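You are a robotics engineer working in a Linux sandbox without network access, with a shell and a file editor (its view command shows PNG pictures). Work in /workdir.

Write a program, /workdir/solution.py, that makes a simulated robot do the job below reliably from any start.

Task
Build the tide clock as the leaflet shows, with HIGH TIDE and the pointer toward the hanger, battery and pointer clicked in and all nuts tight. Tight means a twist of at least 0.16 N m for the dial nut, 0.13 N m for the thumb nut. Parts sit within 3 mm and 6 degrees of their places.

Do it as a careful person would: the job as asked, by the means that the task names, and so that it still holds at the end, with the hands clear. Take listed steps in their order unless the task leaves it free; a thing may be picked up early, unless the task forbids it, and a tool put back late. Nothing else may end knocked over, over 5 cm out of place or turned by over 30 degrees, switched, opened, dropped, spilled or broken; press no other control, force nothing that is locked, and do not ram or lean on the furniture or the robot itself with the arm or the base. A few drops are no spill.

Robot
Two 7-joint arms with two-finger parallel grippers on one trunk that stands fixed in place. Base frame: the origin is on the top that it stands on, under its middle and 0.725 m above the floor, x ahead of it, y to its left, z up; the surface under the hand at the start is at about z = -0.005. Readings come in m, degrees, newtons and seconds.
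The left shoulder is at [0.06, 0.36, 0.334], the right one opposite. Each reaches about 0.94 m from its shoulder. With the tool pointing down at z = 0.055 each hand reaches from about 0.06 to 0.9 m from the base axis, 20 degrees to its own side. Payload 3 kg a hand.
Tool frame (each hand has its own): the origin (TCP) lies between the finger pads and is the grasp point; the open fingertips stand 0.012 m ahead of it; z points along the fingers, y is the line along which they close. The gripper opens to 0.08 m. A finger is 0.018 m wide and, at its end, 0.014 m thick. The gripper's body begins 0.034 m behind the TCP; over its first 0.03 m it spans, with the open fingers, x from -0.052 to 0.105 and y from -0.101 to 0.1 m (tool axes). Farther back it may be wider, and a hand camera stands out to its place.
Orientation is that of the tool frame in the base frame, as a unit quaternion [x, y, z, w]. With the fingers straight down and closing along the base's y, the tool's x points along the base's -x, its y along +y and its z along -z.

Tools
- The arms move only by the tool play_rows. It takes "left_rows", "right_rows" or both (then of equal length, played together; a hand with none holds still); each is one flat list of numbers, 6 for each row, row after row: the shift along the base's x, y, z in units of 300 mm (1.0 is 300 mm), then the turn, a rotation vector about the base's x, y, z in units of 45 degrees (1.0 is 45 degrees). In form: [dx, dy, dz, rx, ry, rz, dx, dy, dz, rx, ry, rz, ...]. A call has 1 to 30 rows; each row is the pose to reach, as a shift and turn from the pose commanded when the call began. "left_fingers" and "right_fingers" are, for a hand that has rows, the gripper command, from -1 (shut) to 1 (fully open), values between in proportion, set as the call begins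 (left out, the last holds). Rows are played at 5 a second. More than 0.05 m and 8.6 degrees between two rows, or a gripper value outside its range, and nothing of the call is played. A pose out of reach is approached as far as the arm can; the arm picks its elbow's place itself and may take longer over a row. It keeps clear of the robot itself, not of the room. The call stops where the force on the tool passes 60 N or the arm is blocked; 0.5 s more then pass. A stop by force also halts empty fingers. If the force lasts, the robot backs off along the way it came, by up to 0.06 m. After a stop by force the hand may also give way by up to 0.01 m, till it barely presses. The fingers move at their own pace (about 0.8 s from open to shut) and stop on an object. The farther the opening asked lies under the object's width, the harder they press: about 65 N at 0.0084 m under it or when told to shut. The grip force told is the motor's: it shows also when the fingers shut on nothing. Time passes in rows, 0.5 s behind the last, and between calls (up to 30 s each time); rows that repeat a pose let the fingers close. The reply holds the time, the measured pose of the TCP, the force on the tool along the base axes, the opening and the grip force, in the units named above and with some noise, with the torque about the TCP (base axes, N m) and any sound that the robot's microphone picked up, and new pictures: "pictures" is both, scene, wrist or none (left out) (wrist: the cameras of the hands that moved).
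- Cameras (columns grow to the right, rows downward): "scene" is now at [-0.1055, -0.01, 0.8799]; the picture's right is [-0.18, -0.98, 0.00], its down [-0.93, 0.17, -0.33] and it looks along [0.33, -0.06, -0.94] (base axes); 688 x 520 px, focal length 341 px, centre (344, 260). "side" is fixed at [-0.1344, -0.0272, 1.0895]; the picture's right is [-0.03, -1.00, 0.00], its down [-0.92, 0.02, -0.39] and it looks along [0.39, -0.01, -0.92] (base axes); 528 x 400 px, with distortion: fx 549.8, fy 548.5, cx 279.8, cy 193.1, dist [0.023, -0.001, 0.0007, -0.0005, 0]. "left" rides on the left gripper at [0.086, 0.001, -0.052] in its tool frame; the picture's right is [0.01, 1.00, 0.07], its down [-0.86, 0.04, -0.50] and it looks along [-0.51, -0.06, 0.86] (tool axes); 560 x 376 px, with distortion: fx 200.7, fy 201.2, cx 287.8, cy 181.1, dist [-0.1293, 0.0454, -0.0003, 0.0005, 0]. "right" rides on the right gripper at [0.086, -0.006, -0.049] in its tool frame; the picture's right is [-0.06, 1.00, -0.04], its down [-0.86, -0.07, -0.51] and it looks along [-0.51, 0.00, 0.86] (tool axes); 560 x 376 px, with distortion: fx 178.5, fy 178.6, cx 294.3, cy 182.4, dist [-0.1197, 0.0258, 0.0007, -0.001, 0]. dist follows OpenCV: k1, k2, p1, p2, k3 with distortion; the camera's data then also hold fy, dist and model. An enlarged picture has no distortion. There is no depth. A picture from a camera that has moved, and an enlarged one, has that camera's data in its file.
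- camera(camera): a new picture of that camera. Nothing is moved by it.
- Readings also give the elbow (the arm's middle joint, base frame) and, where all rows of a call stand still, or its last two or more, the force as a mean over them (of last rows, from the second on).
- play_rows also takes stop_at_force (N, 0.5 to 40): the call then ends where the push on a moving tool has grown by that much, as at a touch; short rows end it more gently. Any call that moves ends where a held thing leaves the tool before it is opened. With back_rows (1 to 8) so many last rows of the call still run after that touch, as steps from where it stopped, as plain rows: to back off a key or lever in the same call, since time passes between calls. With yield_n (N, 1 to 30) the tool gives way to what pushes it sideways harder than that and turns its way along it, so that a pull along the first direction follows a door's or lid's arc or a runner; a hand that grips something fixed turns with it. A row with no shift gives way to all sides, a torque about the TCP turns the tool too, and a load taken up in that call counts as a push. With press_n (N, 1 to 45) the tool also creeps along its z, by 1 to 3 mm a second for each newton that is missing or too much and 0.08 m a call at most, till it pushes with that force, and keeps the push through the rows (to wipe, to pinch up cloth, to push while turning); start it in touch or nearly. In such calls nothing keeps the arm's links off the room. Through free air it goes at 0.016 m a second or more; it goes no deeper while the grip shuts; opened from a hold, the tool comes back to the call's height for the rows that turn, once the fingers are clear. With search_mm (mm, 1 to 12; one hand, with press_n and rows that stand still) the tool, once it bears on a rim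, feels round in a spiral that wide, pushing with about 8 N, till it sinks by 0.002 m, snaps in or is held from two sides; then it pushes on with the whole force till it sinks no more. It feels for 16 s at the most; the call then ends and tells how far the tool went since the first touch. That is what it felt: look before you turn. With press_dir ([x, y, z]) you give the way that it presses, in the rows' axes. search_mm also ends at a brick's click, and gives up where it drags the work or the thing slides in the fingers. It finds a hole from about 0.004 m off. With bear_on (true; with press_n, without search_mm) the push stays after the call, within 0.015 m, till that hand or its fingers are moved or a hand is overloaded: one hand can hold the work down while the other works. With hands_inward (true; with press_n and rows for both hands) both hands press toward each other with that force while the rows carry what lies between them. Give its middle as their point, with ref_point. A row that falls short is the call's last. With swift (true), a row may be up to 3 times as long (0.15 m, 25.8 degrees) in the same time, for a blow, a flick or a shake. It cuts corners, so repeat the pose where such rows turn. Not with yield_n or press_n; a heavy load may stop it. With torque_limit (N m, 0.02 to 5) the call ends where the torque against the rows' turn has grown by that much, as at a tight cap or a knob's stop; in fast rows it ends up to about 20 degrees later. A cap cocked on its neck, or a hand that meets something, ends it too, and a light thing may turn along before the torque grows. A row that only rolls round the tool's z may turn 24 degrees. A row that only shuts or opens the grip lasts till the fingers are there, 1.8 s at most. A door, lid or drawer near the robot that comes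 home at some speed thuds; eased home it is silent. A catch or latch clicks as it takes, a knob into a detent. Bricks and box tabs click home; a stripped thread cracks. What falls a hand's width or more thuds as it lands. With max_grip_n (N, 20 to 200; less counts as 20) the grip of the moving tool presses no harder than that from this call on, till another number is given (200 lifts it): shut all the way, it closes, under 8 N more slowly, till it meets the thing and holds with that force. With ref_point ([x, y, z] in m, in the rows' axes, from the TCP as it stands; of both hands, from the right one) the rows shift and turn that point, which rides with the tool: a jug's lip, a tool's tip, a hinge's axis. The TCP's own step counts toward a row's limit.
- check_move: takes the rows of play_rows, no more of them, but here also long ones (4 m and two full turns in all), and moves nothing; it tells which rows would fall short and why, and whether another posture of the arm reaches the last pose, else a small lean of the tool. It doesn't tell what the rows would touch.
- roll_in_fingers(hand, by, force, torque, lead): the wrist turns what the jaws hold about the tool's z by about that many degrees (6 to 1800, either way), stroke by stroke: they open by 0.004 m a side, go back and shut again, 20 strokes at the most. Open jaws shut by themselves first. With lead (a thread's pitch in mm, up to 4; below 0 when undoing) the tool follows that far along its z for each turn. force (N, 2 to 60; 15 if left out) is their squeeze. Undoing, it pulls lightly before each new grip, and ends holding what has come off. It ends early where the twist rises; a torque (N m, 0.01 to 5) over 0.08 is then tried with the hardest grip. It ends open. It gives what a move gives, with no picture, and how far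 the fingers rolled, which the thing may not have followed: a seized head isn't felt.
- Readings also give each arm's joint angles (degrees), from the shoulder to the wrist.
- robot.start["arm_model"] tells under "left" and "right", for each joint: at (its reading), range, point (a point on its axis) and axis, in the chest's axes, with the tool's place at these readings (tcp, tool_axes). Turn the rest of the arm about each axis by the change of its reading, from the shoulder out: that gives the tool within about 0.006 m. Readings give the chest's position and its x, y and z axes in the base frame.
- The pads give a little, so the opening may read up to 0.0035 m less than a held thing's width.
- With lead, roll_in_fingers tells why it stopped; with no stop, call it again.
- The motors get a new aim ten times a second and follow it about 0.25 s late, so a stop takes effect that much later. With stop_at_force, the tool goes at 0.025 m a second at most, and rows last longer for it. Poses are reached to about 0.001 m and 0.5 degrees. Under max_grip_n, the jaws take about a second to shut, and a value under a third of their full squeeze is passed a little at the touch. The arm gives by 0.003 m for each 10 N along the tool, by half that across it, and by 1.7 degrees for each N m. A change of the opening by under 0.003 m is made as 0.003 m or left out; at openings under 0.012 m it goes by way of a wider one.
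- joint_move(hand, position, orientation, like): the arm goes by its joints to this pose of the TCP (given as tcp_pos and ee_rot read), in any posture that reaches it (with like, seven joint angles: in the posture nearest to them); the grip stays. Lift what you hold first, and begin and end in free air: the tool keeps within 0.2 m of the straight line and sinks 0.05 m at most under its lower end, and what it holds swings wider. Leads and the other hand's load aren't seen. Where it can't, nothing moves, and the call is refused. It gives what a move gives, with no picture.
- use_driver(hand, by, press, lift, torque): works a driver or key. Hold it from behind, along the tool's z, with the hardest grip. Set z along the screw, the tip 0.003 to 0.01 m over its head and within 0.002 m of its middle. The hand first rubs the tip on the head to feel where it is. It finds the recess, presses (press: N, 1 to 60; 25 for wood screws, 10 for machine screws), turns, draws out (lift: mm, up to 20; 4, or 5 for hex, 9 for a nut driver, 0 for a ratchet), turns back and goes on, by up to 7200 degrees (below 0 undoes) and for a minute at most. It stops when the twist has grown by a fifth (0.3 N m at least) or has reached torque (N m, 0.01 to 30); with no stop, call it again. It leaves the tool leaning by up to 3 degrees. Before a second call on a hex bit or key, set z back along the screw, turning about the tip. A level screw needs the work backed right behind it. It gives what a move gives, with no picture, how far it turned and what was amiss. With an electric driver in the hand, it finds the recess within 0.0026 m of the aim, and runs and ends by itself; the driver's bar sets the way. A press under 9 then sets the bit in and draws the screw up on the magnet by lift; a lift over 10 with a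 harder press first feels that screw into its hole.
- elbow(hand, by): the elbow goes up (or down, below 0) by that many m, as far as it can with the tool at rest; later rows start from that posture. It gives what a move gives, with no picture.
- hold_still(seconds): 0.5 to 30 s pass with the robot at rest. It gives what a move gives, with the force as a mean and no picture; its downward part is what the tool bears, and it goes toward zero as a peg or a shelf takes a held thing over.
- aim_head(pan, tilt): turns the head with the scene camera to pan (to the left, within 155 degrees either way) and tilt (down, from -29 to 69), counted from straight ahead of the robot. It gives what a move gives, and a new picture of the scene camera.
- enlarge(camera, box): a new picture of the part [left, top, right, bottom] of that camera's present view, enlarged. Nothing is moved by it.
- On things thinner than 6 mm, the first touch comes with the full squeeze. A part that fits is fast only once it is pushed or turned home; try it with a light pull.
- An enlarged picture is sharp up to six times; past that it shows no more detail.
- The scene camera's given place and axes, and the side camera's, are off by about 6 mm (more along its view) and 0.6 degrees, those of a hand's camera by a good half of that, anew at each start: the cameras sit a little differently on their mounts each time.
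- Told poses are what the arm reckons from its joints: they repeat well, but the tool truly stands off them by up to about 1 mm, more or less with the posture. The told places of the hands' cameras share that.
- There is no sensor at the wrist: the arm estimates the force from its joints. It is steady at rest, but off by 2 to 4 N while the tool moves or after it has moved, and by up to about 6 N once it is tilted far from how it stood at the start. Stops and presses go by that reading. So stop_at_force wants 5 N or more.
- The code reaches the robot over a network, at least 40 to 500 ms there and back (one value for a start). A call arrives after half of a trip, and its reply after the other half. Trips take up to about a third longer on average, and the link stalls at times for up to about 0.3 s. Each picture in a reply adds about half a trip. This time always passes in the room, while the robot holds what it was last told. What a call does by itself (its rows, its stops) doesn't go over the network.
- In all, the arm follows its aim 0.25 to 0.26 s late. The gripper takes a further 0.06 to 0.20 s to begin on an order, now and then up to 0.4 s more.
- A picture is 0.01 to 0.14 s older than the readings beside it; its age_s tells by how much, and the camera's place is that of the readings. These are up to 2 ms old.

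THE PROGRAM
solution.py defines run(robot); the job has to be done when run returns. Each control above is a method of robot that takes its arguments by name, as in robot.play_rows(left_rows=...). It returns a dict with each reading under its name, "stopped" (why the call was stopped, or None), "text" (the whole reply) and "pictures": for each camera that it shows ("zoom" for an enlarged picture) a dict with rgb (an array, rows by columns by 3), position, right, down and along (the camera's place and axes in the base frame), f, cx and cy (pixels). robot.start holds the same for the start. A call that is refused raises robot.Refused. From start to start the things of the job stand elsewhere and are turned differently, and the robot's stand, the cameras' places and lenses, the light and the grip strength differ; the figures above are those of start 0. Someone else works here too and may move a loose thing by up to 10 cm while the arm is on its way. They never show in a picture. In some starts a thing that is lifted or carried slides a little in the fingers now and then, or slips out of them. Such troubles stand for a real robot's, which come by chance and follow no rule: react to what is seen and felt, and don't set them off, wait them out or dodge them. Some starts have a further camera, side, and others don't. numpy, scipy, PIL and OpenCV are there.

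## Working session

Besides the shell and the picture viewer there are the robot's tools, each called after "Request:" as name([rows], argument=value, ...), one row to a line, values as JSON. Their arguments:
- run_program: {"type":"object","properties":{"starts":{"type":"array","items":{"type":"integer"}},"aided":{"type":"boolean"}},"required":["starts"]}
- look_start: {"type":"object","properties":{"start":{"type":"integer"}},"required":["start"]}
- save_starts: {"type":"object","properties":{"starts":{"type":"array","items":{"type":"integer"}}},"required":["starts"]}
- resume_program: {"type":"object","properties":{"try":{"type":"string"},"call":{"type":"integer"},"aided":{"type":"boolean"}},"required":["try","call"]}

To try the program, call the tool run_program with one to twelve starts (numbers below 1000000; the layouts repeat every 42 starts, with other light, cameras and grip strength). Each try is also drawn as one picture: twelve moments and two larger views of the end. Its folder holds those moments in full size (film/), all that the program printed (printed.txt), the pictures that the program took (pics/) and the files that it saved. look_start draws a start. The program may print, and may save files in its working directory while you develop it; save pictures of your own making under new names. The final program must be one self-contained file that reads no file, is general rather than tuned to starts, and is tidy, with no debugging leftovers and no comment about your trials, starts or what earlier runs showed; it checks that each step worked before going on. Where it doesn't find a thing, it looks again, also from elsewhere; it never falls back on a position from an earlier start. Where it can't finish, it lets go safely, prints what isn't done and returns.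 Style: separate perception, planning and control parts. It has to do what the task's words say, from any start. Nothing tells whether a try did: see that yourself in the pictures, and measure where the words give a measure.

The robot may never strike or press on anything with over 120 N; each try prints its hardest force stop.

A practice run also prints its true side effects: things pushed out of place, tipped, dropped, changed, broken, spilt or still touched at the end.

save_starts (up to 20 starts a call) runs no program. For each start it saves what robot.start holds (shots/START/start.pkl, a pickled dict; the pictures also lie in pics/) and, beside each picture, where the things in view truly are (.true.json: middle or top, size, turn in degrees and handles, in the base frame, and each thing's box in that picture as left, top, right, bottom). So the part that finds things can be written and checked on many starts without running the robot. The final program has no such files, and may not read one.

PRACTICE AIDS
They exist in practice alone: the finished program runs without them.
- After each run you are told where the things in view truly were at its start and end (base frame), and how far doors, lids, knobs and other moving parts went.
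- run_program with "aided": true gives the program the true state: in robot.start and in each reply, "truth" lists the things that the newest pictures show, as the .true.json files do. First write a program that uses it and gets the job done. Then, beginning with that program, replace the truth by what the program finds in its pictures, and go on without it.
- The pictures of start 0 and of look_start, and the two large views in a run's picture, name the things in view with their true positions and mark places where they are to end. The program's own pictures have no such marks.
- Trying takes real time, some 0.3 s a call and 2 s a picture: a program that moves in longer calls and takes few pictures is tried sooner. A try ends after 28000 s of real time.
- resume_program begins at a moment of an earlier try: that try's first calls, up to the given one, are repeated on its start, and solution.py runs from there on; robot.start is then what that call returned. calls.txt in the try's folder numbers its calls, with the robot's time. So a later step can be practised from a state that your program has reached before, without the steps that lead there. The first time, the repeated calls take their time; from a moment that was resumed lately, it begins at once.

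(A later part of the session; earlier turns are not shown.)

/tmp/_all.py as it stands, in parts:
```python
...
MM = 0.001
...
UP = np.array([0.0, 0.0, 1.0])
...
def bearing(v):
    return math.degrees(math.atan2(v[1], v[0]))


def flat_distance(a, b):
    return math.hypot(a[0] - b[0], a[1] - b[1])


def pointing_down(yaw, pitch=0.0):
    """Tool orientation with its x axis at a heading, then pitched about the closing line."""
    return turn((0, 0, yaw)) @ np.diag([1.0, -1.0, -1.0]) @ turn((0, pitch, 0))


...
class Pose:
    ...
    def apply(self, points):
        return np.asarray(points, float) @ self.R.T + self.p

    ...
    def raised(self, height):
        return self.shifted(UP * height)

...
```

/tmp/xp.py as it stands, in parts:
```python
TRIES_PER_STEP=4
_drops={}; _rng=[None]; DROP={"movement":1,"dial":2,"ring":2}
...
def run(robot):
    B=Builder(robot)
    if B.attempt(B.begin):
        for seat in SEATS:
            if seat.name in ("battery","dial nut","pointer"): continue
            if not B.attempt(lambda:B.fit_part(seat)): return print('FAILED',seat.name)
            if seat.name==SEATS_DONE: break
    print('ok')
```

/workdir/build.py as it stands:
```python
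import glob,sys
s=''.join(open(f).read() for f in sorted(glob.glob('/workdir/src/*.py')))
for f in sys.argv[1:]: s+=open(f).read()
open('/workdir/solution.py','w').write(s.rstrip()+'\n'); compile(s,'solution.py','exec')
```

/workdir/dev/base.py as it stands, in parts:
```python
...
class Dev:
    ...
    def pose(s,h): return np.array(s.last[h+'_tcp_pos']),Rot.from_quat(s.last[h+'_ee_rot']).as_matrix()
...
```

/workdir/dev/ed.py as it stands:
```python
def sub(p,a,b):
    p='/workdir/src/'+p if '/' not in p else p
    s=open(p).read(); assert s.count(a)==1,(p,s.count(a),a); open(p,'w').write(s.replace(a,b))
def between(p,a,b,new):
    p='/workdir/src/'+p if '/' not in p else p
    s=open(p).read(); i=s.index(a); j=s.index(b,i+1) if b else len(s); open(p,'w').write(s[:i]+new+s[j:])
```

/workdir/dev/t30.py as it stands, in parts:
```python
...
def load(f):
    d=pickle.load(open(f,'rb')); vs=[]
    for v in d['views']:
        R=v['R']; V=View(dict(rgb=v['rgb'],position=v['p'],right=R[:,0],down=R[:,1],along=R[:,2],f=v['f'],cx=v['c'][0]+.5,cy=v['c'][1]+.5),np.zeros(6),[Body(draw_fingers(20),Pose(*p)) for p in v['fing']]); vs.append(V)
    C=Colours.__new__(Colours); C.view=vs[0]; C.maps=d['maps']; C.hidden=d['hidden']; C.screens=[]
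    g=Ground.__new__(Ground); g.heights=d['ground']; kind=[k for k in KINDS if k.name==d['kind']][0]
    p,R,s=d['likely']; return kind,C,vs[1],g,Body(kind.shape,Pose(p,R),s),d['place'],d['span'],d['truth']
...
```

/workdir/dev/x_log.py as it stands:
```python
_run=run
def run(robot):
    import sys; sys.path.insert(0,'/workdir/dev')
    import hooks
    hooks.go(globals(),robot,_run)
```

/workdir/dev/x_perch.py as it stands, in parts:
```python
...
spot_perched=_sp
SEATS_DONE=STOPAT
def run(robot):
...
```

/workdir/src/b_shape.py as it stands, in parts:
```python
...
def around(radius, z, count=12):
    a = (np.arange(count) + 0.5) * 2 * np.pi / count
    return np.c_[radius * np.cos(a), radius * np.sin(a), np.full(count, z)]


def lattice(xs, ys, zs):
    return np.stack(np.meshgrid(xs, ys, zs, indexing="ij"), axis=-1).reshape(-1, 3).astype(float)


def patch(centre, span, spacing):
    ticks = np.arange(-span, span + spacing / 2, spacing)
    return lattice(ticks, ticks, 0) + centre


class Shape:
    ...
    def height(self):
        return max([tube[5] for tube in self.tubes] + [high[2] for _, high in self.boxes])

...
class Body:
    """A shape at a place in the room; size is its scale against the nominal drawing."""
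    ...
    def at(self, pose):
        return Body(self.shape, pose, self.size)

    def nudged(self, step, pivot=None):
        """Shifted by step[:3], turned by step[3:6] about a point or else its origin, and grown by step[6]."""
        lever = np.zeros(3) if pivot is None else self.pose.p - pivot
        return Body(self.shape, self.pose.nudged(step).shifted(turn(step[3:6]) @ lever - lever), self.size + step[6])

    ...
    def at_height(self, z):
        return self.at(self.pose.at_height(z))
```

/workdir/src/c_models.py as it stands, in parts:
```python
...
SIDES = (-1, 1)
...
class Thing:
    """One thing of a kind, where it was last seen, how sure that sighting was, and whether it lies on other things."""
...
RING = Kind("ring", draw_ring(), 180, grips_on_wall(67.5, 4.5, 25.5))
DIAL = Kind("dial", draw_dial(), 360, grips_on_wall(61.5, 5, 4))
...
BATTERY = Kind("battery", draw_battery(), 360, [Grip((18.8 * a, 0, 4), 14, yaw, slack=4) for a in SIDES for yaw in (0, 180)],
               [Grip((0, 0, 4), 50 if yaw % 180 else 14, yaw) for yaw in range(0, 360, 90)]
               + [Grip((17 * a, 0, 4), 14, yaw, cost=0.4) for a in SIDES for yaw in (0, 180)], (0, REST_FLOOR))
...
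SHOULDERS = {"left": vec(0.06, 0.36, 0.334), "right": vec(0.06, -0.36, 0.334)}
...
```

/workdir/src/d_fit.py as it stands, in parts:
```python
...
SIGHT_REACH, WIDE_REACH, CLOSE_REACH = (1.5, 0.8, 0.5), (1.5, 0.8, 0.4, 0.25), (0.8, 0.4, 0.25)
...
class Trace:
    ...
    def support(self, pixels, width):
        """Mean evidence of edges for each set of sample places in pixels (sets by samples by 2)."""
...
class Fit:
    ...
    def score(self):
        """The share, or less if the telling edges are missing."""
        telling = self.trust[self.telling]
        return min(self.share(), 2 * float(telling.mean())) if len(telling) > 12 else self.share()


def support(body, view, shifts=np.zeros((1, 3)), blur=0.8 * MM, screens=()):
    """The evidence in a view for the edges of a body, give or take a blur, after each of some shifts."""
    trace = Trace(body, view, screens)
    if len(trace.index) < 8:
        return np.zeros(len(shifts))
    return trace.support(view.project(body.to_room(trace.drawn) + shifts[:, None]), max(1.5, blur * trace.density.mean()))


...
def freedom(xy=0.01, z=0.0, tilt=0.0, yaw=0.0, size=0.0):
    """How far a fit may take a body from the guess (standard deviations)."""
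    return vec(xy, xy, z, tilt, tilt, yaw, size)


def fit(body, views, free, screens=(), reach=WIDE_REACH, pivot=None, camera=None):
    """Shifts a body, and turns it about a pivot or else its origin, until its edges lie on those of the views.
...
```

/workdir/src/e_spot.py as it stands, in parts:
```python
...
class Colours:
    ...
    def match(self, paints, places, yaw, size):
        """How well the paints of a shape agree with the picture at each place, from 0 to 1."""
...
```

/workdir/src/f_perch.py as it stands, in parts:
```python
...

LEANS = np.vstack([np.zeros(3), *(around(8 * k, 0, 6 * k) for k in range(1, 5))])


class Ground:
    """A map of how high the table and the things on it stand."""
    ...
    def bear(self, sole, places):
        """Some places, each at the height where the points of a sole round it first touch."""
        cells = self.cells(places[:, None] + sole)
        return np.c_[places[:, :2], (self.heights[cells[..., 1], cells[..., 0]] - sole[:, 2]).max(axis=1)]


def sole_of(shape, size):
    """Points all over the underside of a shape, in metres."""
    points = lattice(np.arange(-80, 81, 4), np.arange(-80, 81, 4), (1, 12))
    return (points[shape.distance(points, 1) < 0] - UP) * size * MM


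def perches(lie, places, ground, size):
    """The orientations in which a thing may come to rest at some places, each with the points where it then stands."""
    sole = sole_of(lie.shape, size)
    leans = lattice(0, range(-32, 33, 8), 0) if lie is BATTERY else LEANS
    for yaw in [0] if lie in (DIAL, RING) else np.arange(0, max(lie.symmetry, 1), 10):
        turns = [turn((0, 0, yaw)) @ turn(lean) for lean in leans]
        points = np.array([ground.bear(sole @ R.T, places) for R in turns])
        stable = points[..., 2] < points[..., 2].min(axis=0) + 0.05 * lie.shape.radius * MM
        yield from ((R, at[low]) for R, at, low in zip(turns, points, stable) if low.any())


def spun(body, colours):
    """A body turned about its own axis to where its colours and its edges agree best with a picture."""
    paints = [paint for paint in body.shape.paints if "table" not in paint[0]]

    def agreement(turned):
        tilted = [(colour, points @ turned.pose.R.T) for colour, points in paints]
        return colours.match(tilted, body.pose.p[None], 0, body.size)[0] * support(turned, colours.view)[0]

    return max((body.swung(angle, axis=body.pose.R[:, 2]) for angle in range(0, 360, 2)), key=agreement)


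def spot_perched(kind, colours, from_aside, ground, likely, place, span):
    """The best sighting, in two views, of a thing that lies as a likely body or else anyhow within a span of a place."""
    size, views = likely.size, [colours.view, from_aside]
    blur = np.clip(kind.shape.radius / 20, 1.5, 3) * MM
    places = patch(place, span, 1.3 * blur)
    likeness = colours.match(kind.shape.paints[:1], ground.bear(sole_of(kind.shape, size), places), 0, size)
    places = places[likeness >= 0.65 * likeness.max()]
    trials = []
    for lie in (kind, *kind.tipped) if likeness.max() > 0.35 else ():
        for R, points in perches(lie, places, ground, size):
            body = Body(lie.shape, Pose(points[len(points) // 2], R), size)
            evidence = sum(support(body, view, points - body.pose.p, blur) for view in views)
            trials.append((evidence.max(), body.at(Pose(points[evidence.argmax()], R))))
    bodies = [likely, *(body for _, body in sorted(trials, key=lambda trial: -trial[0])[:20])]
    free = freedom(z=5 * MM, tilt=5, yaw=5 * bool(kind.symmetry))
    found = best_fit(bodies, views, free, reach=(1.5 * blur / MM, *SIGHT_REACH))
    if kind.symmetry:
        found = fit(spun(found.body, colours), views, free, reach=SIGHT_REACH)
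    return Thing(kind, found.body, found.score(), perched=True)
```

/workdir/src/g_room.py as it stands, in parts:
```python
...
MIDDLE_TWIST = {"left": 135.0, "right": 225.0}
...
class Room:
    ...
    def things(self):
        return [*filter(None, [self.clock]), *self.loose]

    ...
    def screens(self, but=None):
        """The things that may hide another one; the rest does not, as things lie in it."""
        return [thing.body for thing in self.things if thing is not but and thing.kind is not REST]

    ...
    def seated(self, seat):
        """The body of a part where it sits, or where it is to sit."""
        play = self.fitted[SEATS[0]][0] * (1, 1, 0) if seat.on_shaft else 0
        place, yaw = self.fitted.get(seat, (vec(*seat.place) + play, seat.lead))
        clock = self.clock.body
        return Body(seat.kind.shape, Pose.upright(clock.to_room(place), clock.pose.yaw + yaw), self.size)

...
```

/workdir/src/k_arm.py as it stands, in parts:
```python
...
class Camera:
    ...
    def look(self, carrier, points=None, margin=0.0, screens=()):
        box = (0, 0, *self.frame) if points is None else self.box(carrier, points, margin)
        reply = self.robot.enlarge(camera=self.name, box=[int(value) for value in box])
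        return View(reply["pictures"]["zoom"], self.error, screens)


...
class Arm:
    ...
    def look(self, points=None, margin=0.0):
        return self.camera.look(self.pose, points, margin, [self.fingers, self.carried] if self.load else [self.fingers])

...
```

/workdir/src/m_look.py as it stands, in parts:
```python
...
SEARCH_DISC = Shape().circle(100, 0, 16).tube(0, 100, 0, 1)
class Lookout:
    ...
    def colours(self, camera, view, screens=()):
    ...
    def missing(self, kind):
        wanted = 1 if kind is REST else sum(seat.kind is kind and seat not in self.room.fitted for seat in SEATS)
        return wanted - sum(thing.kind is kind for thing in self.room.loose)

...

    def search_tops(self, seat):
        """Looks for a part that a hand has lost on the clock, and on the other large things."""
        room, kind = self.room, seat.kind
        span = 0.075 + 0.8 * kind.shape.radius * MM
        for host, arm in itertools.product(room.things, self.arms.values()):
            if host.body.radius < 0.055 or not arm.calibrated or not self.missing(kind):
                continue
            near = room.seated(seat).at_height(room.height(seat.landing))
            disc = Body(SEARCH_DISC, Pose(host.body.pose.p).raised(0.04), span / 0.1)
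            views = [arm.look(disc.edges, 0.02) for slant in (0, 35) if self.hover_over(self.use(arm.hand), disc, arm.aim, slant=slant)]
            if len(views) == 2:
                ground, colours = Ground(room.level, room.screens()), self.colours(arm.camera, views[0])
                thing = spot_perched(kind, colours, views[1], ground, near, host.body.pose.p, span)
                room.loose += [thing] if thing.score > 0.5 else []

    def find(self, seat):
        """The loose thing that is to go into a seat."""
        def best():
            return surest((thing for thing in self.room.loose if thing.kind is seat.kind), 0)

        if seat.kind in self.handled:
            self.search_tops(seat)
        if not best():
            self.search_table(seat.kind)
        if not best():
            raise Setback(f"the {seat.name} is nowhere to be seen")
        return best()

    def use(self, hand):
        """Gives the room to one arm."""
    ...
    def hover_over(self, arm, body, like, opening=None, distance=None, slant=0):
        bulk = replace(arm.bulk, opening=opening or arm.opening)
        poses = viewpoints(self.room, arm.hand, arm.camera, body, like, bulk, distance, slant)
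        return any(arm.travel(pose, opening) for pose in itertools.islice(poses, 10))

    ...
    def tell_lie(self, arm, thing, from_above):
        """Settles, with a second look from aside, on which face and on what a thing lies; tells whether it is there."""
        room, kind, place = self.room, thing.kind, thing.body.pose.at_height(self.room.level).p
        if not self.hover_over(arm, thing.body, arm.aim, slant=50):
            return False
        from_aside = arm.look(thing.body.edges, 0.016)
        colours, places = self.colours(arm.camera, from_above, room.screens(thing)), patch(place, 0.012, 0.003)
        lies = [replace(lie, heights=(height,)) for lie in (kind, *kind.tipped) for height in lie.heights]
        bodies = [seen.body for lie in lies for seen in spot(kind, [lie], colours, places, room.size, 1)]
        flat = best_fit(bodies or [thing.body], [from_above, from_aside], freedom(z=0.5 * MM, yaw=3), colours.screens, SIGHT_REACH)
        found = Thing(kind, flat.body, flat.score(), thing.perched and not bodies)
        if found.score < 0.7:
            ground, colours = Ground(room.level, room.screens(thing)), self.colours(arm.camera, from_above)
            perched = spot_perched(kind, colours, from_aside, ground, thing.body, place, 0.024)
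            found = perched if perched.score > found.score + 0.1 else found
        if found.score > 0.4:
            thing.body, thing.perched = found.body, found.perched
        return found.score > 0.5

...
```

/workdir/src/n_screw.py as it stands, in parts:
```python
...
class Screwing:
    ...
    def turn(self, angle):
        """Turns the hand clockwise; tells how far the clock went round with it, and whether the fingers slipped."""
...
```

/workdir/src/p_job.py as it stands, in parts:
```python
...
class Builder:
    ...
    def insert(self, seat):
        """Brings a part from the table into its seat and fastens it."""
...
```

View /tmp/m1.png

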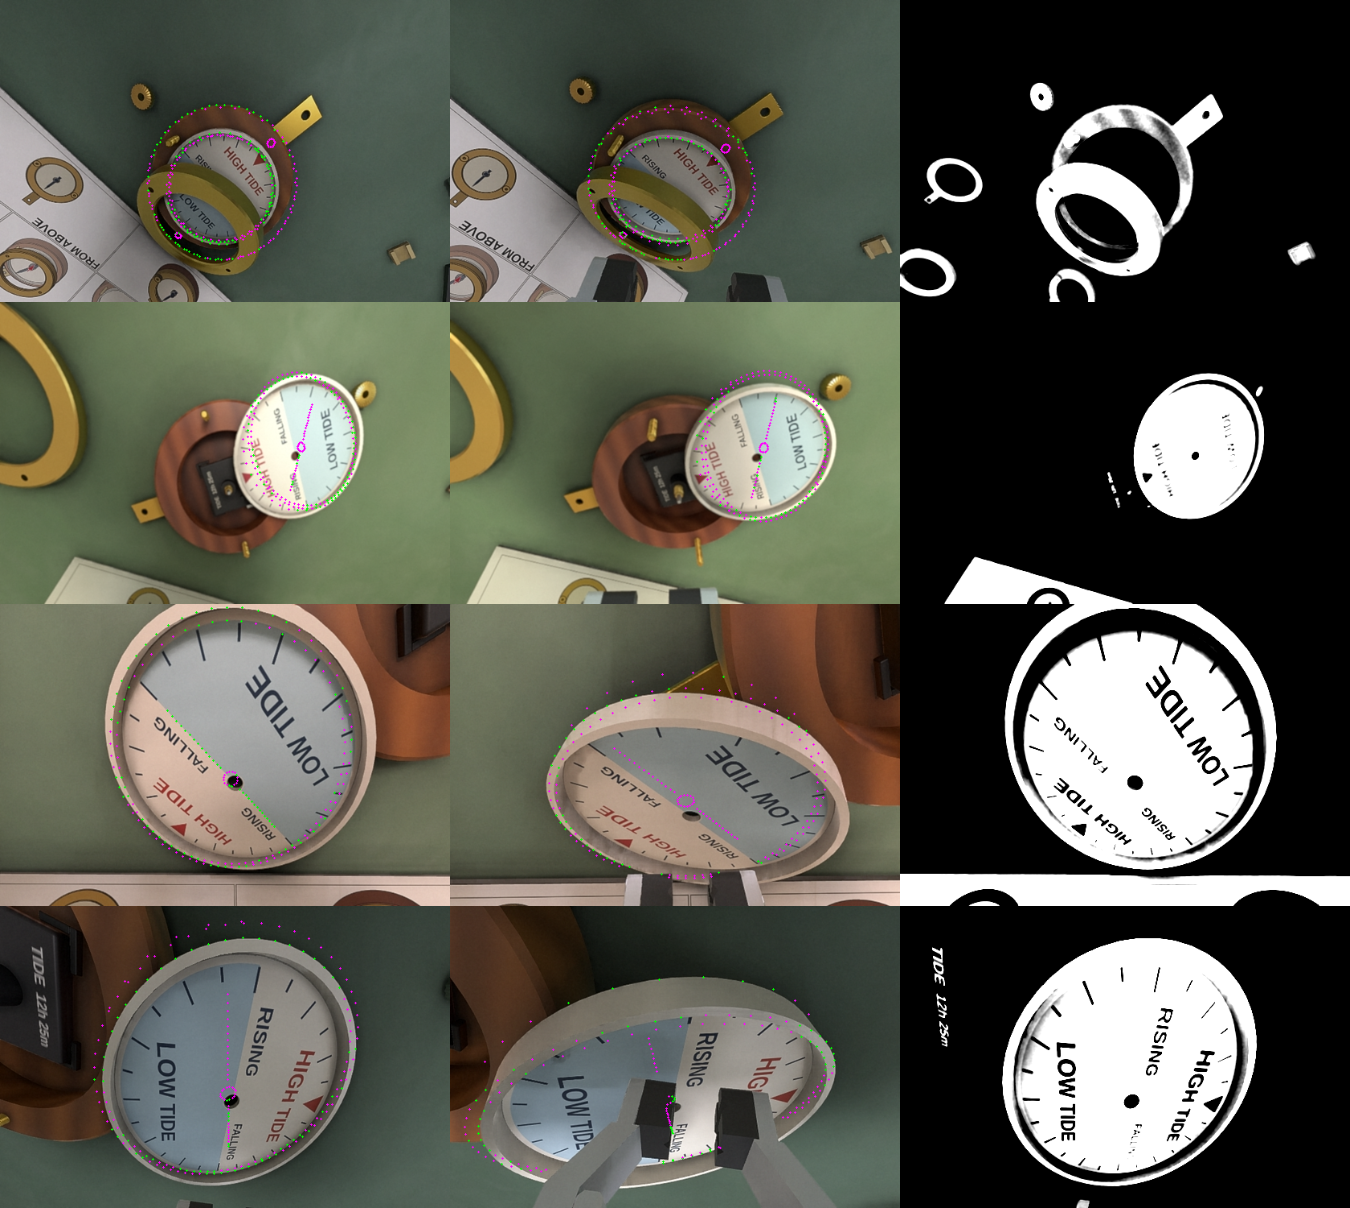

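```bash
cd /workdir && python - <<'E'
import sys; sys.path.insert(0,'dev')
from ed import *
between('f_perch.py','def spot_perched(',None,'''def rough_perches(kind, colours, views, ground, size, place, span):
    """The likeliest bodies of a thing that lies anyhow within a span of a place."""
    blur = np.clip(kind.shape.radius / 20, 1.5, 3) * MM
    places = ground.bear(sole_of(kind.shape, size), patch(place, span, 1.3 * blur))
    likeness = np.max([colours.match(kind.shape.paints[:1], places - UP * sunk * kind.shape.radius * MM, 0, size)
                       for sunk in (0, 0.2, 0.4)], axis=0)
    places, trials = places[likeness > 0.5], []
    for lie in (kind, *kind.tipped) if len(places) else ():
        for R, points in perches(lie, places, ground, size):
            body = Body(lie.shape, Pose(points[len(points) // 2], R), size)
            evidence = sum(support(body, view, points - body.pose.p, blur) for view in views)
            trials.append((evidence.max(), body.at(Pose(points[evidence.argmax()], R))))
    return [body for _, body in sorted(trials, key=lambda trial: -trial[0])[:20]]


def spot_perched(kind, colours, from_aside, ground, likely, place, span):
    """The best sighting, in two views, of a thing that lies as a likely body or else anyhow within a span of a place."""
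    views, free = [colours.view, from_aside], freedom(z=5 * MM, tilt=5, yaw=5 * bool(kind.symmetry))

    def best_of(bodies):
        return max((fit(body, views, free, reach=reach) for body in bodies for reach in (SIGHT_REACH, (4, *SIGHT_REACH))),
                   key=Fit.share)

    found = best_of([likely, *rough_perches(kind, colours, views, ground, likely.size, place, span)])
    for _ in range(2):
        body = spun(found.body, colours) if kind.symmetry else found.body
        found = best_of([body, *(body.nudged(side * hop) for hop in HOPS for side in SIDES)])
    return Thing(kind, found.body, found.score(), perched=True)


''')
sub('f_perch.py','''for k in range(1, 5))])
''','''for k in range(1, 5))])
HOPS = np.diag([3 * MM, 3 * MM, 4 * MM, 4, 4, 0, 0])[:5]
''')
E
python dev/t30.py '046_start58:[1-4]*' '046_start44:[1-3]*' '046_start62:*' '046_start60:[1-4]*'
```

```text
046_start58/perch_166.pkl dial span24 sc0.81 tilt18 ('true18', [0.0, 0.0, 1.0], 0, 'off1') 2s
046_start58/perch_198.pkl dial span24 sc0.85 tilt18 ('true18', [0.0, 0.0, 1.0], 0, 'off4') 2s
046_start58/perch_241.pkl dial span24 sc0.83 tilt18 ('true18', [-0.0, 0.0, 0.0], 0, 'off10') 2s
046_start58/perch_313.pkl ring span139 sc0.28 tilt11 ('true25', [-47.0, -29.0, -2.0], -81, 'off54') 3s
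046_start58/perch_474.pkl ring span139 sc0.76 tilt26 ('true25', [-0.0, -0.0, 1.0], 0, 'off53') 3s
046_start58/perch_484.pkl ring span139 sc0.27 tilt11 ('true25', [-47.0, -28.0, -4.0], -81, 'off53') 3s
046_start44/perch_157.pkl dial span125 sc0.81 tilt0 ('true0', [-0.0, 0.0, 0.0], 0, 'off74') 3s
046_start44/perch_163.pkl dial span125 sc0.41 tilt7 ('true0', [54.0, -39.0, -6.0], -33, 'off291') 1s
046_start44/perch_321.pkl dial span125 sc0.87 tilt0 ('true0', [-1.0, -0.0, 1.0], 0, 'off74') 3s
046_start44/perch_333.pkl dial span125 sc0.81 tilt0 ('true0', [-0.0, 0.0, -0.0], 0, 'off74') 3s
046_start44/perch_344.pkl dial span125 sc0.00 tilt0 ('true0', [60.0, -42.0, 1.0], -4, 'off291') 0s
046_start44/perch_357.pkl dial span125 sc0.39 tilt11 ('true0', [55.0, -37.0, -1.0], -124, 'off291') 1s
046_start62/perch_160.pkl dial span24 sc0.84 tilt3 ('true3', [0.0, -1.0, 0.0], 0, 'off3') 2s
046_start62/perch_202.pkl dial span24 sc0.84 tilt18 ('true17', [1.0, -0.0, 0.0], 0, 'off4') 3s
046_start62/perch_233.pkl dial span24 sc0.85 tilt18 ('true17', [0.0, -0.0, 0.0], 0, 'off6') 3s
046_start62/perch_264.pkl dial span24 sc0.84 tilt17 ('true17', [1.0, -0.0, 0.0], 0, 'off3') 3s
046_start62/perch_295.pkl dial span24 sc0.81 tilt17 ('true17', [0.0, -0.0, 0.0], 0, 'off5') 3s
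046_start62/perch_80.pkl movement span109 sc0.68 tilt1 ('true0', [1.0, -1.0, -0.0], 0, 'off9') 19s
046_start60/perch_160.pkl dial span125 sc0.87 tilt0 ('true0', [0.0, 0.0, 0.0], 1, 'off76') 3s
046_start60/perch_169.pkl dial span24 sc0.84 tilt0 ('true0', [0.0, -0.0, -0.0], 1, 'off0') 2s
046_start60/perch_208.pkl dial span125 sc0.79 tilt17 ('true17', [0.0, -0.0, 0.0], 0, 'off32') 4s
046_start60/perch_287.pkl ring span139 sc0.75 tilt21 ('true22', [1.0, 0.0, -0.0], 0, 'off46') 3s
046_start60/perch_453.pkl ring span139 sc0.83 tilt22 ('true22', [0.0, 0.0, 1.0], 0, 'off50') 3s
046_start60/perch_463.pkl ring span139 sc0.75 tilt21 ('true22', [-0.0, 1.0, -0.0], 0, 'off50') 3s
```

```bash
cd /workdir/dev && cat > /tmp/t.py <<'E'
from t30 import *
a=load('/workdir/runs/046_start58/perch_474.pkl'); T=spot_perched(*a[:7]).body
for n in (313,484):
    kind,C,v2,g,likely,place,span,tr=load('/workdir/runs/046_start58/perch_%d.pkl'%n); views=[C.view,v2]
    f=fit(T,views,freedom(z=5*MM,tilt=5,yaw=5),reach=(4,*SIGHT_REACH)); B=f.body; print('true fit',f.score(),B.pose.p,sum(support(B,v,blur=.003) for v in views))
    pl=g.bear(sole_of(kind.shape,B.size),patch(B.pose.p,.004,.004))
    print([C.match(kind.shape.paints[:1],pl-UP*s*.08,0,B.size).max().round(2) for s in (0,.2,.4)])
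    for R,pts in perches(kind,pl,g,B.size):
        b=Body(kind.shape,Pose(pts[0],R),B.size); ev=sum(support(b,v,pts-b.pose.p,.003) for v in views)
        print('  ang%.0f dz%.0f ev%.2f'%(np.degrees(np.arccos(R[:,2]@B.pose.R[:,2])),(pts[ev.argmax(),2]-B.pose.p[2])*1e3,ev.max()),end=';')
    print(); print([(round(flat_distance(b.pose.p,B.pose.p)*1e3),sum(support(b,v,blur=.003) for v in views).round(2)[0]) for b in rough_perches(kind,C,views,g,B.size,place,span)])
E
PYTHONPATH=. python /tmp/t.py | sed 's/np.float64//g'
```

```text
Traceback (most recent call last):
  File "/tmp/t.py", line 1, in <module>
    from t30 import *
  File "/workdir/dev/t30.py", line 2, in <module>
    exec(''.join(open(f).read() for f in sorted(glob.glob('/workdir/src/*.py'))))
    ~~~~^^^^^^^^^^^^^^^^^^^^^^^^^^^^^^^^^^^^^^^^^^^^^^^^^^^^^^^^^^^^^^^^^^^^^^^^^
  File "<string>", line 12, in <module>
ModuleNotFoundError: No module named 'cv2'
```

```bash
cd /workdir/dev && cp /tmp/t.py t31.py && python t31.py | sed 's/np.float64//g'
```

```text
true fit 0.7916638017953095 [0.445481   0.03740808 0.02877096] [1.5116656]
[(0.55), (0.76), (0.78)]
  ang14 dz20 ev0.62;  ang7 dz19 ev0.95;  ang3 dz20 ev0.77;  ang7 dz13 ev0.85;  ang7 dz12 ev0.85;
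[(6, np.float32(0.96)), (3, np.float32(0.88)), (9, np.float32(0.87)), (23, np.float32(0.87)), (27, np.float32(0.81)), (27, np.float32(0.89)), (16, np.float32(0.79)), (64, np.float32(0.74)), (51, np.float32(0.74)), (63, np.float32(0.76)), (19, np.float32(0.75)), (51, np.float32(0.76)), (51, np.float32(0.73)), (41, np.float32(0.77)), (21, np.float32(0.71)), (14, np.float32(0.71)), (44, np.float32(0.69)), (22, np.float32(0.68)), (50, np.float32(0.71)), (21, np.float32(0.69))]
true fit 0.8080956337001046 [0.44554522 0.03753201 0.02843609] [1.5223088]
[(0.53), (0.8), (0.78)]
  ang7 dz19 ev0.94;  ang3 dz19 ev0.71;  ang7 dz14 ev0.82;  ang7 dz13 ev0.84;
[(5, np.float32(0.98)), (16, np.float32(0.93)), (4, np.float32(0.83)), (36, np.float32(0.87)), (33, np.float32(0.89)), (17, np.float32(0.82)), (20, np.float32(0.81)), (21, np.float32(0.73)), (60, np.float32(0.76)), (59, np.float32(0.77)), (60, np.float32(0.76)), (59, np.float32(0.78)), (60, np.float32(0.8)), (19, np.float32(0.74)), (72, np.float32(0.73)), (17, np.float32(0.74)), (22, np.float32(0.71)), (26, np.float32(0.75)), (72, np.float32(0.73)), (51, np.float32(0.72))]
```

```bash
cd /workdir && python - <<'E'
import sys; sys.path.insert(0,'dev')
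from ed import *
between('f_perch.py','def perches(','def spun(','''def perches(lie, places, ground, size):
    """The orientations in which a thing may come to rest at some places, each with the points where it then stands.

    A wide, round part may also have slid down the side of what would bear it.
    """
    sole, wide = sole_of(lie.shape, size), lie in (DIAL, RING)
    leans = lattice(0, range(-32, 33, 8), 0) if lie is BATTERY else LEANS
    sinkings = lattice(0, 0, (0, 7, 14, 21) if wide else 0) * MM
    for yaw in [0] if wide else np.arange(0, max(lie.symmetry, 1), 10):
        turns = [turn((0, 0, yaw)) @ turn(lean) for lean in leans]
        points = np.array([ground.bear(sole @ R.T, places) for R in turns])
        stable = points[..., 2] < points[..., 2].min(axis=0) + (10 if wide else 1.5) * MM
        yield from ((R, (at[low] - sinkings[:, None]).reshape(-1, 3)) for R, at, low in zip(turns, points, stable) if low.any())


''')
between('m_look.py','    def search_tops(self','    def find(self','''    def look_round(self, arm, place, span):
        """Slanting views from two sides of all that lies within a span of a place."""
        disc, views = Body(SEARCH_DISC, Pose(place).raised(0.04)), []
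        middle = bearing(place - SHOULDERS[arm.hand]) + MIDDLE_TWIST[arm.hand]
        for twist in (70, -70):
            if self.hover_over(arm, disc, Pose(place, pointing_down(middle + twist)), slant=25):
                views.append(arm.look(disc.pose.apply(around(span, 0)), 0.02))
        return views

    def search_tops(self, seat):
        """Looks for a part that a hand has lost on the clock, and on the other large things."""
        room, kind = self.room, seat.kind
        span, landed = 0.075 + 0.8 * kind.shape.radius * MM, room.seated(seat).at_height(room.height(seat.landing))
        for host, arm in itertools.product(room.things, sorted(self.arms.values(), key=lambda arm: arm.parked)):
            if host.body.radius > 0.055 and arm.calibrated and self.missing(kind):
                views = self.look_round(self.use(arm.hand), host.body.pose.p, span)
                if len(views) == 2:
                    ground, colours = Ground(room.level, room.screens()), self.colours(arm.camera, views[0])
                    thing = spot_perched(kind, colours, views[1], ground, landed, host.body.pose.p, span)
                    room.loose += [thing] if thing.score > 0.5 else []

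''')
sub('m_look.py','arm.aim, slant=50):','arm.aim, distance=0.13 + thing.body.radius, slant=50):')
E
python dev/t30.py '046_start58:[3-7]*' '046_start44:157' '046_start62:202' '046_start60:[2-7]*'
sed 's/DROPSET/{"battery":1,"dial nut":1,"pointer":1,"ring":2,"first thumb nut":1}/; s/STOPAT/"first thumb nut"/; s/SKIPSET/()/' dev/x_perch.py | sed 's/^TRIES_PER_STEP=4/TRIES_PER_STEP=2/' > /tmp/xp.py; python build.py /tmp/xp.py dev/x_log.py; python -c "import solution"
```

```text
046_start58/perch_313.pkl ring span139 sc0.81 tilt26 ('true25', [-1.0, 0.0, 1.0], 0, 'off54') 3s
046_start58/perch_474.pkl ring span139 sc0.76 tilt26 ('true25', [-0.0, -0.0, 1.0], 0, 'off53') 3s
046_start58/perch_484.pkl ring span139 sc0.81 tilt26 ('true25', [-0.0, 1.0, -1.0], 0, 'off53') 4s
046_start58/perch_625.pkl ring span139 sc0.77 tilt26 ('true25', [-0.0, -0.0, 1.0], 0, 'off53') 3s
046_start58/perch_635.pkl ring span139 sc0.80 tilt26 ('true25', [-0.0, 1.0, -0.0], 0, 'off53') 3s
046_start58/perch_777.pkl ring span139 sc0.76 tilt26 ('true25', [-0.0, -0.0, 1.0], 0, 'off53') 3s
046_start58/perch_787.pkl ring span139 sc0.80 tilt26 ('true25', [-0.0, 0.0, -0.0], 0, 'off53') 3s
046_start44/perch_157.pkl dial span125 sc0.81 tilt0 ('true0', [-0.0, 0.0, 0.0], 0, 'off74') 6s
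046_start62/perch_202.pkl dial span24 sc0.84 tilt18 ('true17', [1.0, -0.0, 0.0], 0, 'off4') 4s
046_start60/perch_208.pkl dial span125 sc0.79 tilt17 ('true17', [0.0, -0.0, 0.0], 0, 'off32') 8s
046_start60/perch_287.pkl ring span139 sc0.75 tilt21 ('true22', [1.0, 0.0, -0.0], 0, 'off46') 4s
046_start60/perch_453.pkl ring span139 sc0.83 tilt22 ('true22', [0.0, 0.0, 1.0], 0, 'off50') 3s
046_start60/perch_463.pkl ring span139 sc0.75 tilt21 ('true22', [-0.0, 1.0, -0.0], 0, 'off50') 4s
046_start60/perch_605.pkl ring span139 sc0.84 tilt22 ('true22', [0.0, 0.0, 1.0], 0, 'off50') 3s
046_start60/perch_615.pkl ring span139 sc0.73 tilt21 ('true22', [-0.0, 1.0, -0.0], 0, 'off50') 4s
046_start60/perch_756.pkl ring span139 sc0.84 tilt22 ('true22', [-0.0, 0.0, 1.0], 0, 'off49') 3s
046_start60/perch_766.pkl ring span139 sc0.73 tilt21 ('true22', [-0.0, 1.0, 0.0], 0, 'off49') 4s
046_start60/perch_79.pkl movement span109 sc0.68 tilt8 ('true8', [-1.0, -0.0, 2.0], 0, 'off8') 20s
```

```bash
cd /workdir && sed -i "s/return print('FAILED',seat.name)/print('FAILED',seat.name); B.attempt(B.free_hands); B.tried.clear()/; s/^SEATS_DONE=STOPAT/SEATS_DONE=STOPAT; Lookout.search_table=lambda s,k:None/" dev/x_perch.py && sed 's/DROPSET/{"battery":1,"dial nut":1,"pointer":1,"ring":2,"first thumb nut":1}/; s/STOPAT/"first thumb nut"/; s/SKIPSET/()/' dev/x_perch.py | sed 's/^TRIES_PER_STEP=4/TRIES_PER_STEP=2/' > /tmp/xp.py; python build.py /tmp/xp.py dev/x_log.py; python -c "import solution"
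```

```text
(no output)
```

Request:
run_program(starts=[44,60,62,66], aided=true)

```text
start 44: the program ran to its end; ended at 1144 s after 800 calls; force stops 0; side effects: none; picture: runs/047_start44/film.png
truly, at the start (base frame, m): wooden clock case middle [0.404, -0.071, 0.024], turned -134.0 degrees; clock movement middle [0.309, 0.097, 0.016], turned -59.0 degrees; tide dial middle [0.352, 0.239, -0.002], turned -94.0 degrees; porthole ring middle [0.431, -0.289, 0.001], turned 33.0 degrees; clock battery middle [0.165, 0.15, -0.001], turned -54.0 degrees; dial nut middle [0.309, -0.362, -0.004], turned -18.0 degrees; clock pointer middle [0.255, -0.187, -0.002], turned -139.0 degrees; thumb nut middle [0.249, 0.019, -0.002], turned -95.0 degrees; thumb nut middle [0.208, -0.102, -0.002], turned -155.0 degrees; leaflet middle [0.643, 0.037, 0.13], turned -82.0 degrees
truly, at the end (base frame, m): wooden clock case middle [0.409, -0.091, 0.024], turned -156.0 degrees; clock movement middle [0.4, -0.069, 0.021], turned -156.0 degrees; tide dial middle [0.402, -0.071, 0.03], turned -153.0 degrees; porthole ring middle [0.451, -0.115, 0.033], turned 48.0 degrees; clock battery middle [0.383, -0.034, 0.005], turned 25.0 degrees; dial nut middle [0.417, -0.096, 0.035], turned 48.0 degrees; clock pointer middle [0.406, -0.117, 0.032], turned -167.0 degrees; thumb nut middle [0.417, -0.144, 0.034], turned -69.0 degrees; thumb nut middle [0.34, -0.1, 0.05], turned 74.0 degrees; leaflet middle [0.643, 0.037, 0.13], turned -82.0 degrees
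[85] Setback: the right hand did not get through: stopped in row 5 (right hand): the held thing
[127] Setback: dropped battery 6
[148] perch battery span95 sc0.68 tilt6 ERR[-0.9 -1.0 -1.8] y0.4 truetilt11 3s
[155] Setback: no hand can get at the battery
[155] FAILED battery
[240] Setback: dropped dial nut 8
[267] perch dial nut span24 sc0.46 tilt6 ERR[113.0 313.7 -33.1] truetilt90 6s
[267] Setback: no hand can get at the dial nut
[283] Setback: the left hand cannot get a look at the dial nut
[283] FAILED dial nut
[307] Setback: dropped pointer 44
[333] perch pointer span115 sc0.69 tilt12 ERR[-4.6 -19.3 5.6] y71.4 truetilt88 565s
[346] perch pointer span24 sc0.85 tilt1 ERR[-4.5 -18.6 5.3] y71.1 truetilt88 30s
[346] Setback: no hand can get at the pointer
[362] Setback: the left hand cannot get a look at the pointer
[362] FAILED pointer
[386] Setback: dropped ring 39
[412] perch ring span139 sc0.72 tilt21 ERR[-1.9 -4.0 37.5] y-0.1 truetilt21 4s
[420] perch ring span24 sc0.76 tilt21 ERR[-1.6 -4.1 37.6] y-0.1 truetilt21 4s
[467] Setback: dropped ring 56
[492] perch ring span139 sc0.77 tilt22 ERR[-2.6 2.6 39.5] y0.3 truetilt22 3s
[501] perch ring span24 sc0.81 tilt22 ERR[-2.3 2.3 39.4] y0.3 truetilt22 4s
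[509] Setback: the fingers met something above the ring
[535] perch ring span139 sc0.77 tilt22 ERR[-2.3 2.5 39.5] y0.3 truetilt22 6s
[544] perch ring span24 sc0.81 tilt22 ERR[-2.3 2.3 39.3] y0.3 truetilt22 6s
[552] Setback: the fingers met something above the ring
[552] FAILED ring
[563] perch ring span24 sc0.82 tilt22 ERR[-2.4 2.4 39.6] y0.4 truetilt22 3s
[571] Setback: the fingers met something above the ring
[614] Setback: dropped first thumb nut 33
[642] perch thumb nut span83 sc0.74 tilt4 ERR[0.2 -0.8 1.6] truetilt90 40s
[800] ok

start 60: the program ran to its end; ended at 1733 s after 1146 calls; force stops 0; side effects: none; picture: runs/047_start60/film.png
truly, at the start (base frame, m): wooden clock case middle [0.359, 0.01, 0.032], turned -77.0 degrees; clock movement middle [0.172, 0.147, 0.023], turned -57.0 degrees; tide dial middle [0.345, 0.228, 0.004], turned -166.0 degrees; porthole ring middle [0.405, -0.32, 0.008], turned 128.0 degrees; clock battery middle [0.191, -0.225, 0.005], turned -71.0 degrees; dial nut middle [0.22, -0.142, 0.002], turned 178.0 degrees; clock pointer middle [0.125, 0.221, 0.004], turned 156.0 degrees; thumb nut middle [0.332, -0.156, 0.004], turned -131.0 degrees; thumb nut middle [0.278, -0.175, 0.004], turned -112.0 degrees; leaflet middle [0.567, 0.087, 0.121], turned -77.0 degrees
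truly, at the end (base frame, m): wooden clock case middle [0.386, -0.025, 0.032], turned -133.0 degrees; clock movement middle [0.367, -0.007, 0.03], turned -134.0 degrees; tide dial middle [0.37, -0.01, 0.039], turned -133.0 degrees; porthole ring middle [0.371, -0.01, 0.044], turned -133.0 degrees; clock battery middle [0.354, 0.005, 0.024], turned -133.0 degrees; dial nut middle [0.37, -0.01, 0.04], turned -74.0 degrees; clock pointer middle [0.376, -0.037, 0.041], turned -64.0 degrees; thumb nut middle [0.331, -0.036, 0.046], turned -55.0 degrees; thumb nut middle [0.32, -0.063, 0.06], turned 102.0 degrees; leaflet middle [0.567, 0.087, 0.121], turned -77.0 degrees
[119] Setback: dropped battery 8
[143] perch battery span95 sc0.80 tilt13 ERR[0.6 -1.3 0.1] y-0.1 truetilt14 2s
[157] Setback: no hand can get at the battery
[181] perch battery span95 sc0.79 tilt13 ERR[0.7 -1.2 0.2] y-0.2 truetilt14 2s
[222] perch battery span24 sc0.69 tilt2 ERR[1.3 0.3 -0.9] y-0.1 truetilt16 3s
[332] Setback: dropped dial nut 10
[378] Setback: the right hand cannot get a look at the dial nut
[394] perch dial nut span82 sc0.64 tilt1 ERR[0.2 -0.1 3.7] truetilt90 121s
[425] perch dial nut span24 sc0.62 tilt1 ERR[-0.4 0.6 2.6] truetilt90 15s
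[696] perch pointer span24 sc0.68 tilt3 ERR[-0.6 0.8 -0.6] y-0.2 45s
[713] Setback: dropped pointer 31
[739] perch pointer span115 sc0.72 tilt11 ERR[-13.9 -10.3 2.1] y63.1 truetilt88 158s
[752] Setback: no hand can get at the pointer
[775] perch pointer span115 sc0.66 tilt16 ERR[-16.8 -11.3 2.3] y60.6 truetilt88 254s
[788] perch pointer span24 sc0.76 tilt11 ERR[-14.0 -10.3 1.9] y63.8 truetilt88 41s
[788] Setback: no hand can get at the pointer
[788] FAILED pointer
[813] Setback: dropped ring 107
[838] perch ring span24 sc0.86 tilt13 ERR[0.8 2.2 19.9] y0.0 truetilt13 6s
[861] Setback: dropped ring 68
[886] perch ring span139 sc0.81 tilt20 ERR[1.2 -4.1 40.6] y-0.4 truetilt20 4s
[894] perch ring span24 sc0.75 tilt20 ERR[1.4 -3.9 40.9] y-0.5 truetilt20 5s
[946] Setback: dropped first thumb nut 29
[973] perch thumb nut span83 sc0.70 tilt34 ERR[5.8 -2.8 7.2] truetilt90 105s
[1146] ok

start 62: the program ran to its end; ended at 1389 s after 855 calls; force stops 0; side effects: none; picture: runs/047_start62/film.png
truly, at the start (base frame, m): wooden clock case middle [0.405, 0.0, 0.027], turned -146.0 degrees; clock movement middle [0.358, 0.199, 0.019], turned 44.0 degrees; tide dial middle [0.402, 0.307, 0.002], turned -106.0 degrees; porthole ring middle [0.36, -0.331, 0.005], turned 101.0 degrees; clock battery middle [0.267, 0.242, 0.009], turned -86.0 degrees; dial nut middle [0.369, -0.177, 0.0], turned -97.0 degrees; clock pointer middle [0.211, -0.095, 0.002], turned 37.0 degrees; thumb nut middle [0.272, -0.202, 0.002], turned 109.0 degrees; thumb nut middle [0.289, -0.134, 0.002], turned -89.0 degrees; leaflet middle [0.658, -0.042, 0.136], turned -87.0 degrees
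truly, at the end (base frame, m): wooden clock case middle [0.402, -0.001, 0.027], turned -149.0 degrees; clock movement middle [0.391, 0.02, 0.024], turned -149.0 degrees; tide dial middle [0.393, 0.017, 0.033], turned -151.0 degrees; porthole ring middle [0.392, 0.015, 0.037], turned -149.0 degrees; clock battery middle [0.373, 0.051, 0.008], turned -149.0 degrees; dial nut middle [0.432, 0.015, 0.034], turned -82.0 degrees; clock pointer middle [0.401, 0.003, 0.045], turned -150.0 degrees; thumb nut middle [0.356, 0.001, 0.036], turned 125.0 degrees; thumb nut middle [0.338, -0.016, 0.051], turned 160.0 degrees; leaflet middle [0.658, -0.042, 0.136], turned -87.0 degrees
[94] Setback: dropped battery 22
[115] perch battery span95 sc0.72 tilt3 ERR[1.7 0.4 -0.7] y-0.6 truetilt33 2s
[148] Setback: no hand can get at the battery
[170] perch battery span95 sc0.55 tilt7 ERR[0.6 1.1 0.0] y-1.3 truetilt33 2s
[177] Setback: no hand can get at the battery
[177] FAILED battery
[235] Setback: dropped dial nut 21
[261] perch dial nut span82 sc0.57 tilt27 ERR[-39.5 50.6 1.9] 74s
[269] perch dial nut span24 sc0.55 tilt24 ERR[-39.3 49.6 -1.5] 19s
[278] Setback: the fingers did not close on the dial nut
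[306] perch dial nut span82 sc0.52 tilt31 ERR[-43.4 -65.7 -11.7] 119s
[319] perch dial nut span24 sc0.63 tilt24 ERR[-36.8 -39.4 7.5] 16s
[328] Setback: the fingers did not close on the dial nut
[328] FAILED dial nut
[362] Setback: dropped pointer 38
[386] perch pointer span115 sc0.48 tilt15 ERR[2.2 -1.5 -9.7] y-0.1 533s
[400] perch pointer span115 sc0.73 tilt3 ERR[0.1 -1.0 -1.4] y-0.1 1132s
[470] Setback: dropped ring 69
[497] perch ring span139 sc0.69 tilt21 ERR[2.1 1.9 26.8] y-0.3 truetilt21 3s
[512] perch ring span24 sc0.83 tilt21 ERR[1.8 2.3 26.8] y-0.3 truetilt21 3s
[556] Setback: dropped ring 26
[583] perch ring span139 sc0.70 tilt26 ERR[2.2 -3.5 40.2] y-0.3 truetilt26 3s
[592] perch ring span24 sc0.70 tilt26 ERR[2.7 -3.5 40.2] y0.3 truetilt26 3s
[644] Setback: dropped first thumb nut 40
[668] perch thumb nut span83 sc0.78 tilt1 ERR[0.7 0.0 0.9] 71s
[855] ok

start 66: the program ran to its end; ended at 1462 s after 1151 calls; force stops 0; side effects: none; picture: runs/047_start66/film.png
truly, at the start (base frame, m): wooden clock case middle [0.251, -0.04, 0.024], turned 168.0 degrees; clock movement middle [0.461, -0.013, 0.015], turned -135.0 degrees; tide dial middle [0.473, 0.228, -0.003], turned -143.0 degrees; porthole ring middle [0.357, -0.405, 0.001], turned -6.0 degrees; clock battery middle [0.307, 0.257, -0.002], turned -94.0 degrees; dial nut middle [0.388, -0.133, -0.005], turned 139.0 degrees; clock pointer middle [0.3, -0.248, -0.002], turned 102.0 degrees; thumb nut middle [0.374, -0.249, -0.002], turned 21.0 degrees; thumb nut middle [0.152, -0.147, -0.002], turned 88.0 degrees; leaflet middle [0.627, -0.117, 0.121], turned -102.0 degrees
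truly, at the end (base frame, m): wooden clock case middle [0.204, -0.079, 0.024], turned 115.0 degrees; clock movement middle [0.226, -0.068, 0.021], turned 115.0 degrees; tide dial middle [0.222, -0.07, 0.03], turned 118.0 degrees; porthole ring middle [0.222, -0.07, 0.036], turned -65.0 degrees; clock battery middle [0.242, -0.061, 0.016], turned 115.0 degrees; dial nut middle [0.264, -0.093, 0.031], turned 63.0 degrees; clock pointer middle [0.181, -0.074, 0.042], turned 115.0 degrees; thumb nut middle [0.261, -0.058, 0.033], turned -28.0 degrees; thumb nut middle [0.193, -0.008, 0.05], turned -55.0 degrees; leaflet middle [0.627, -0.117, 0.121], turned -102.0 degrees
[119] Setback: dropped battery 6
[140] perch battery span95 sc0.77 tilt4 ERR[0.9 0.2 0.0] y0.1 truetilt149 2s
[231] Setback: the right hand did not get through: out of reach
[308] Setback: dropped dial nut 3
[383] perch dial nut span24 sc0.51 tilt4 ERR[-390.3 -264.7 -28.9] 6s
[439] Setback: no hand can get at the dial nut
[454] perch dial nut span82 sc0.66 tilt2 ERR[-0.9 -0.1 1.1] 86s
[469] perch dial nut span24 sc0.71 tilt1 ERR[-0.5 -0.6 -0.5] 27s
[469] Setback: no hand can get at the dial nut
[469] FAILED dial nut
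[500] Setback: dropped pointer 32
[516] Setback: the left hand cannot get a look at the pointer
[524] Setback: the left hand cannot get a look at the pointer
[524] FAILED pointer
[547] Setback: dropped ring 38
[571] perch ring span139 sc0.72 tilt21 ERR[-0.8 -3.8 36.9] y0.2 truetilt21 6s
[580] perch ring span24 sc0.77 tilt21 ERR[-0.6 -4.0 36.9] y0.0 truetilt21 3s
[624] Setback: dropped ring 72
[649] perch ring span139 sc0.72 tilt20 ERR[-1.0 -3.6 27.9] y-0.4 truetilt20 3s
[657] perch ring span24 sc0.73 tilt21 ERR[-1.0 -3.7 28.0] y-0.5 truetilt20 4s
[776] Setback: the ring does not go into its place
[860] Setback: dropped first thumb nut 39
[881] perch thumb nut span83 sc0.73 tilt3 ERR[-0.1 0.6 0.9] 146s
[1151] ok
```

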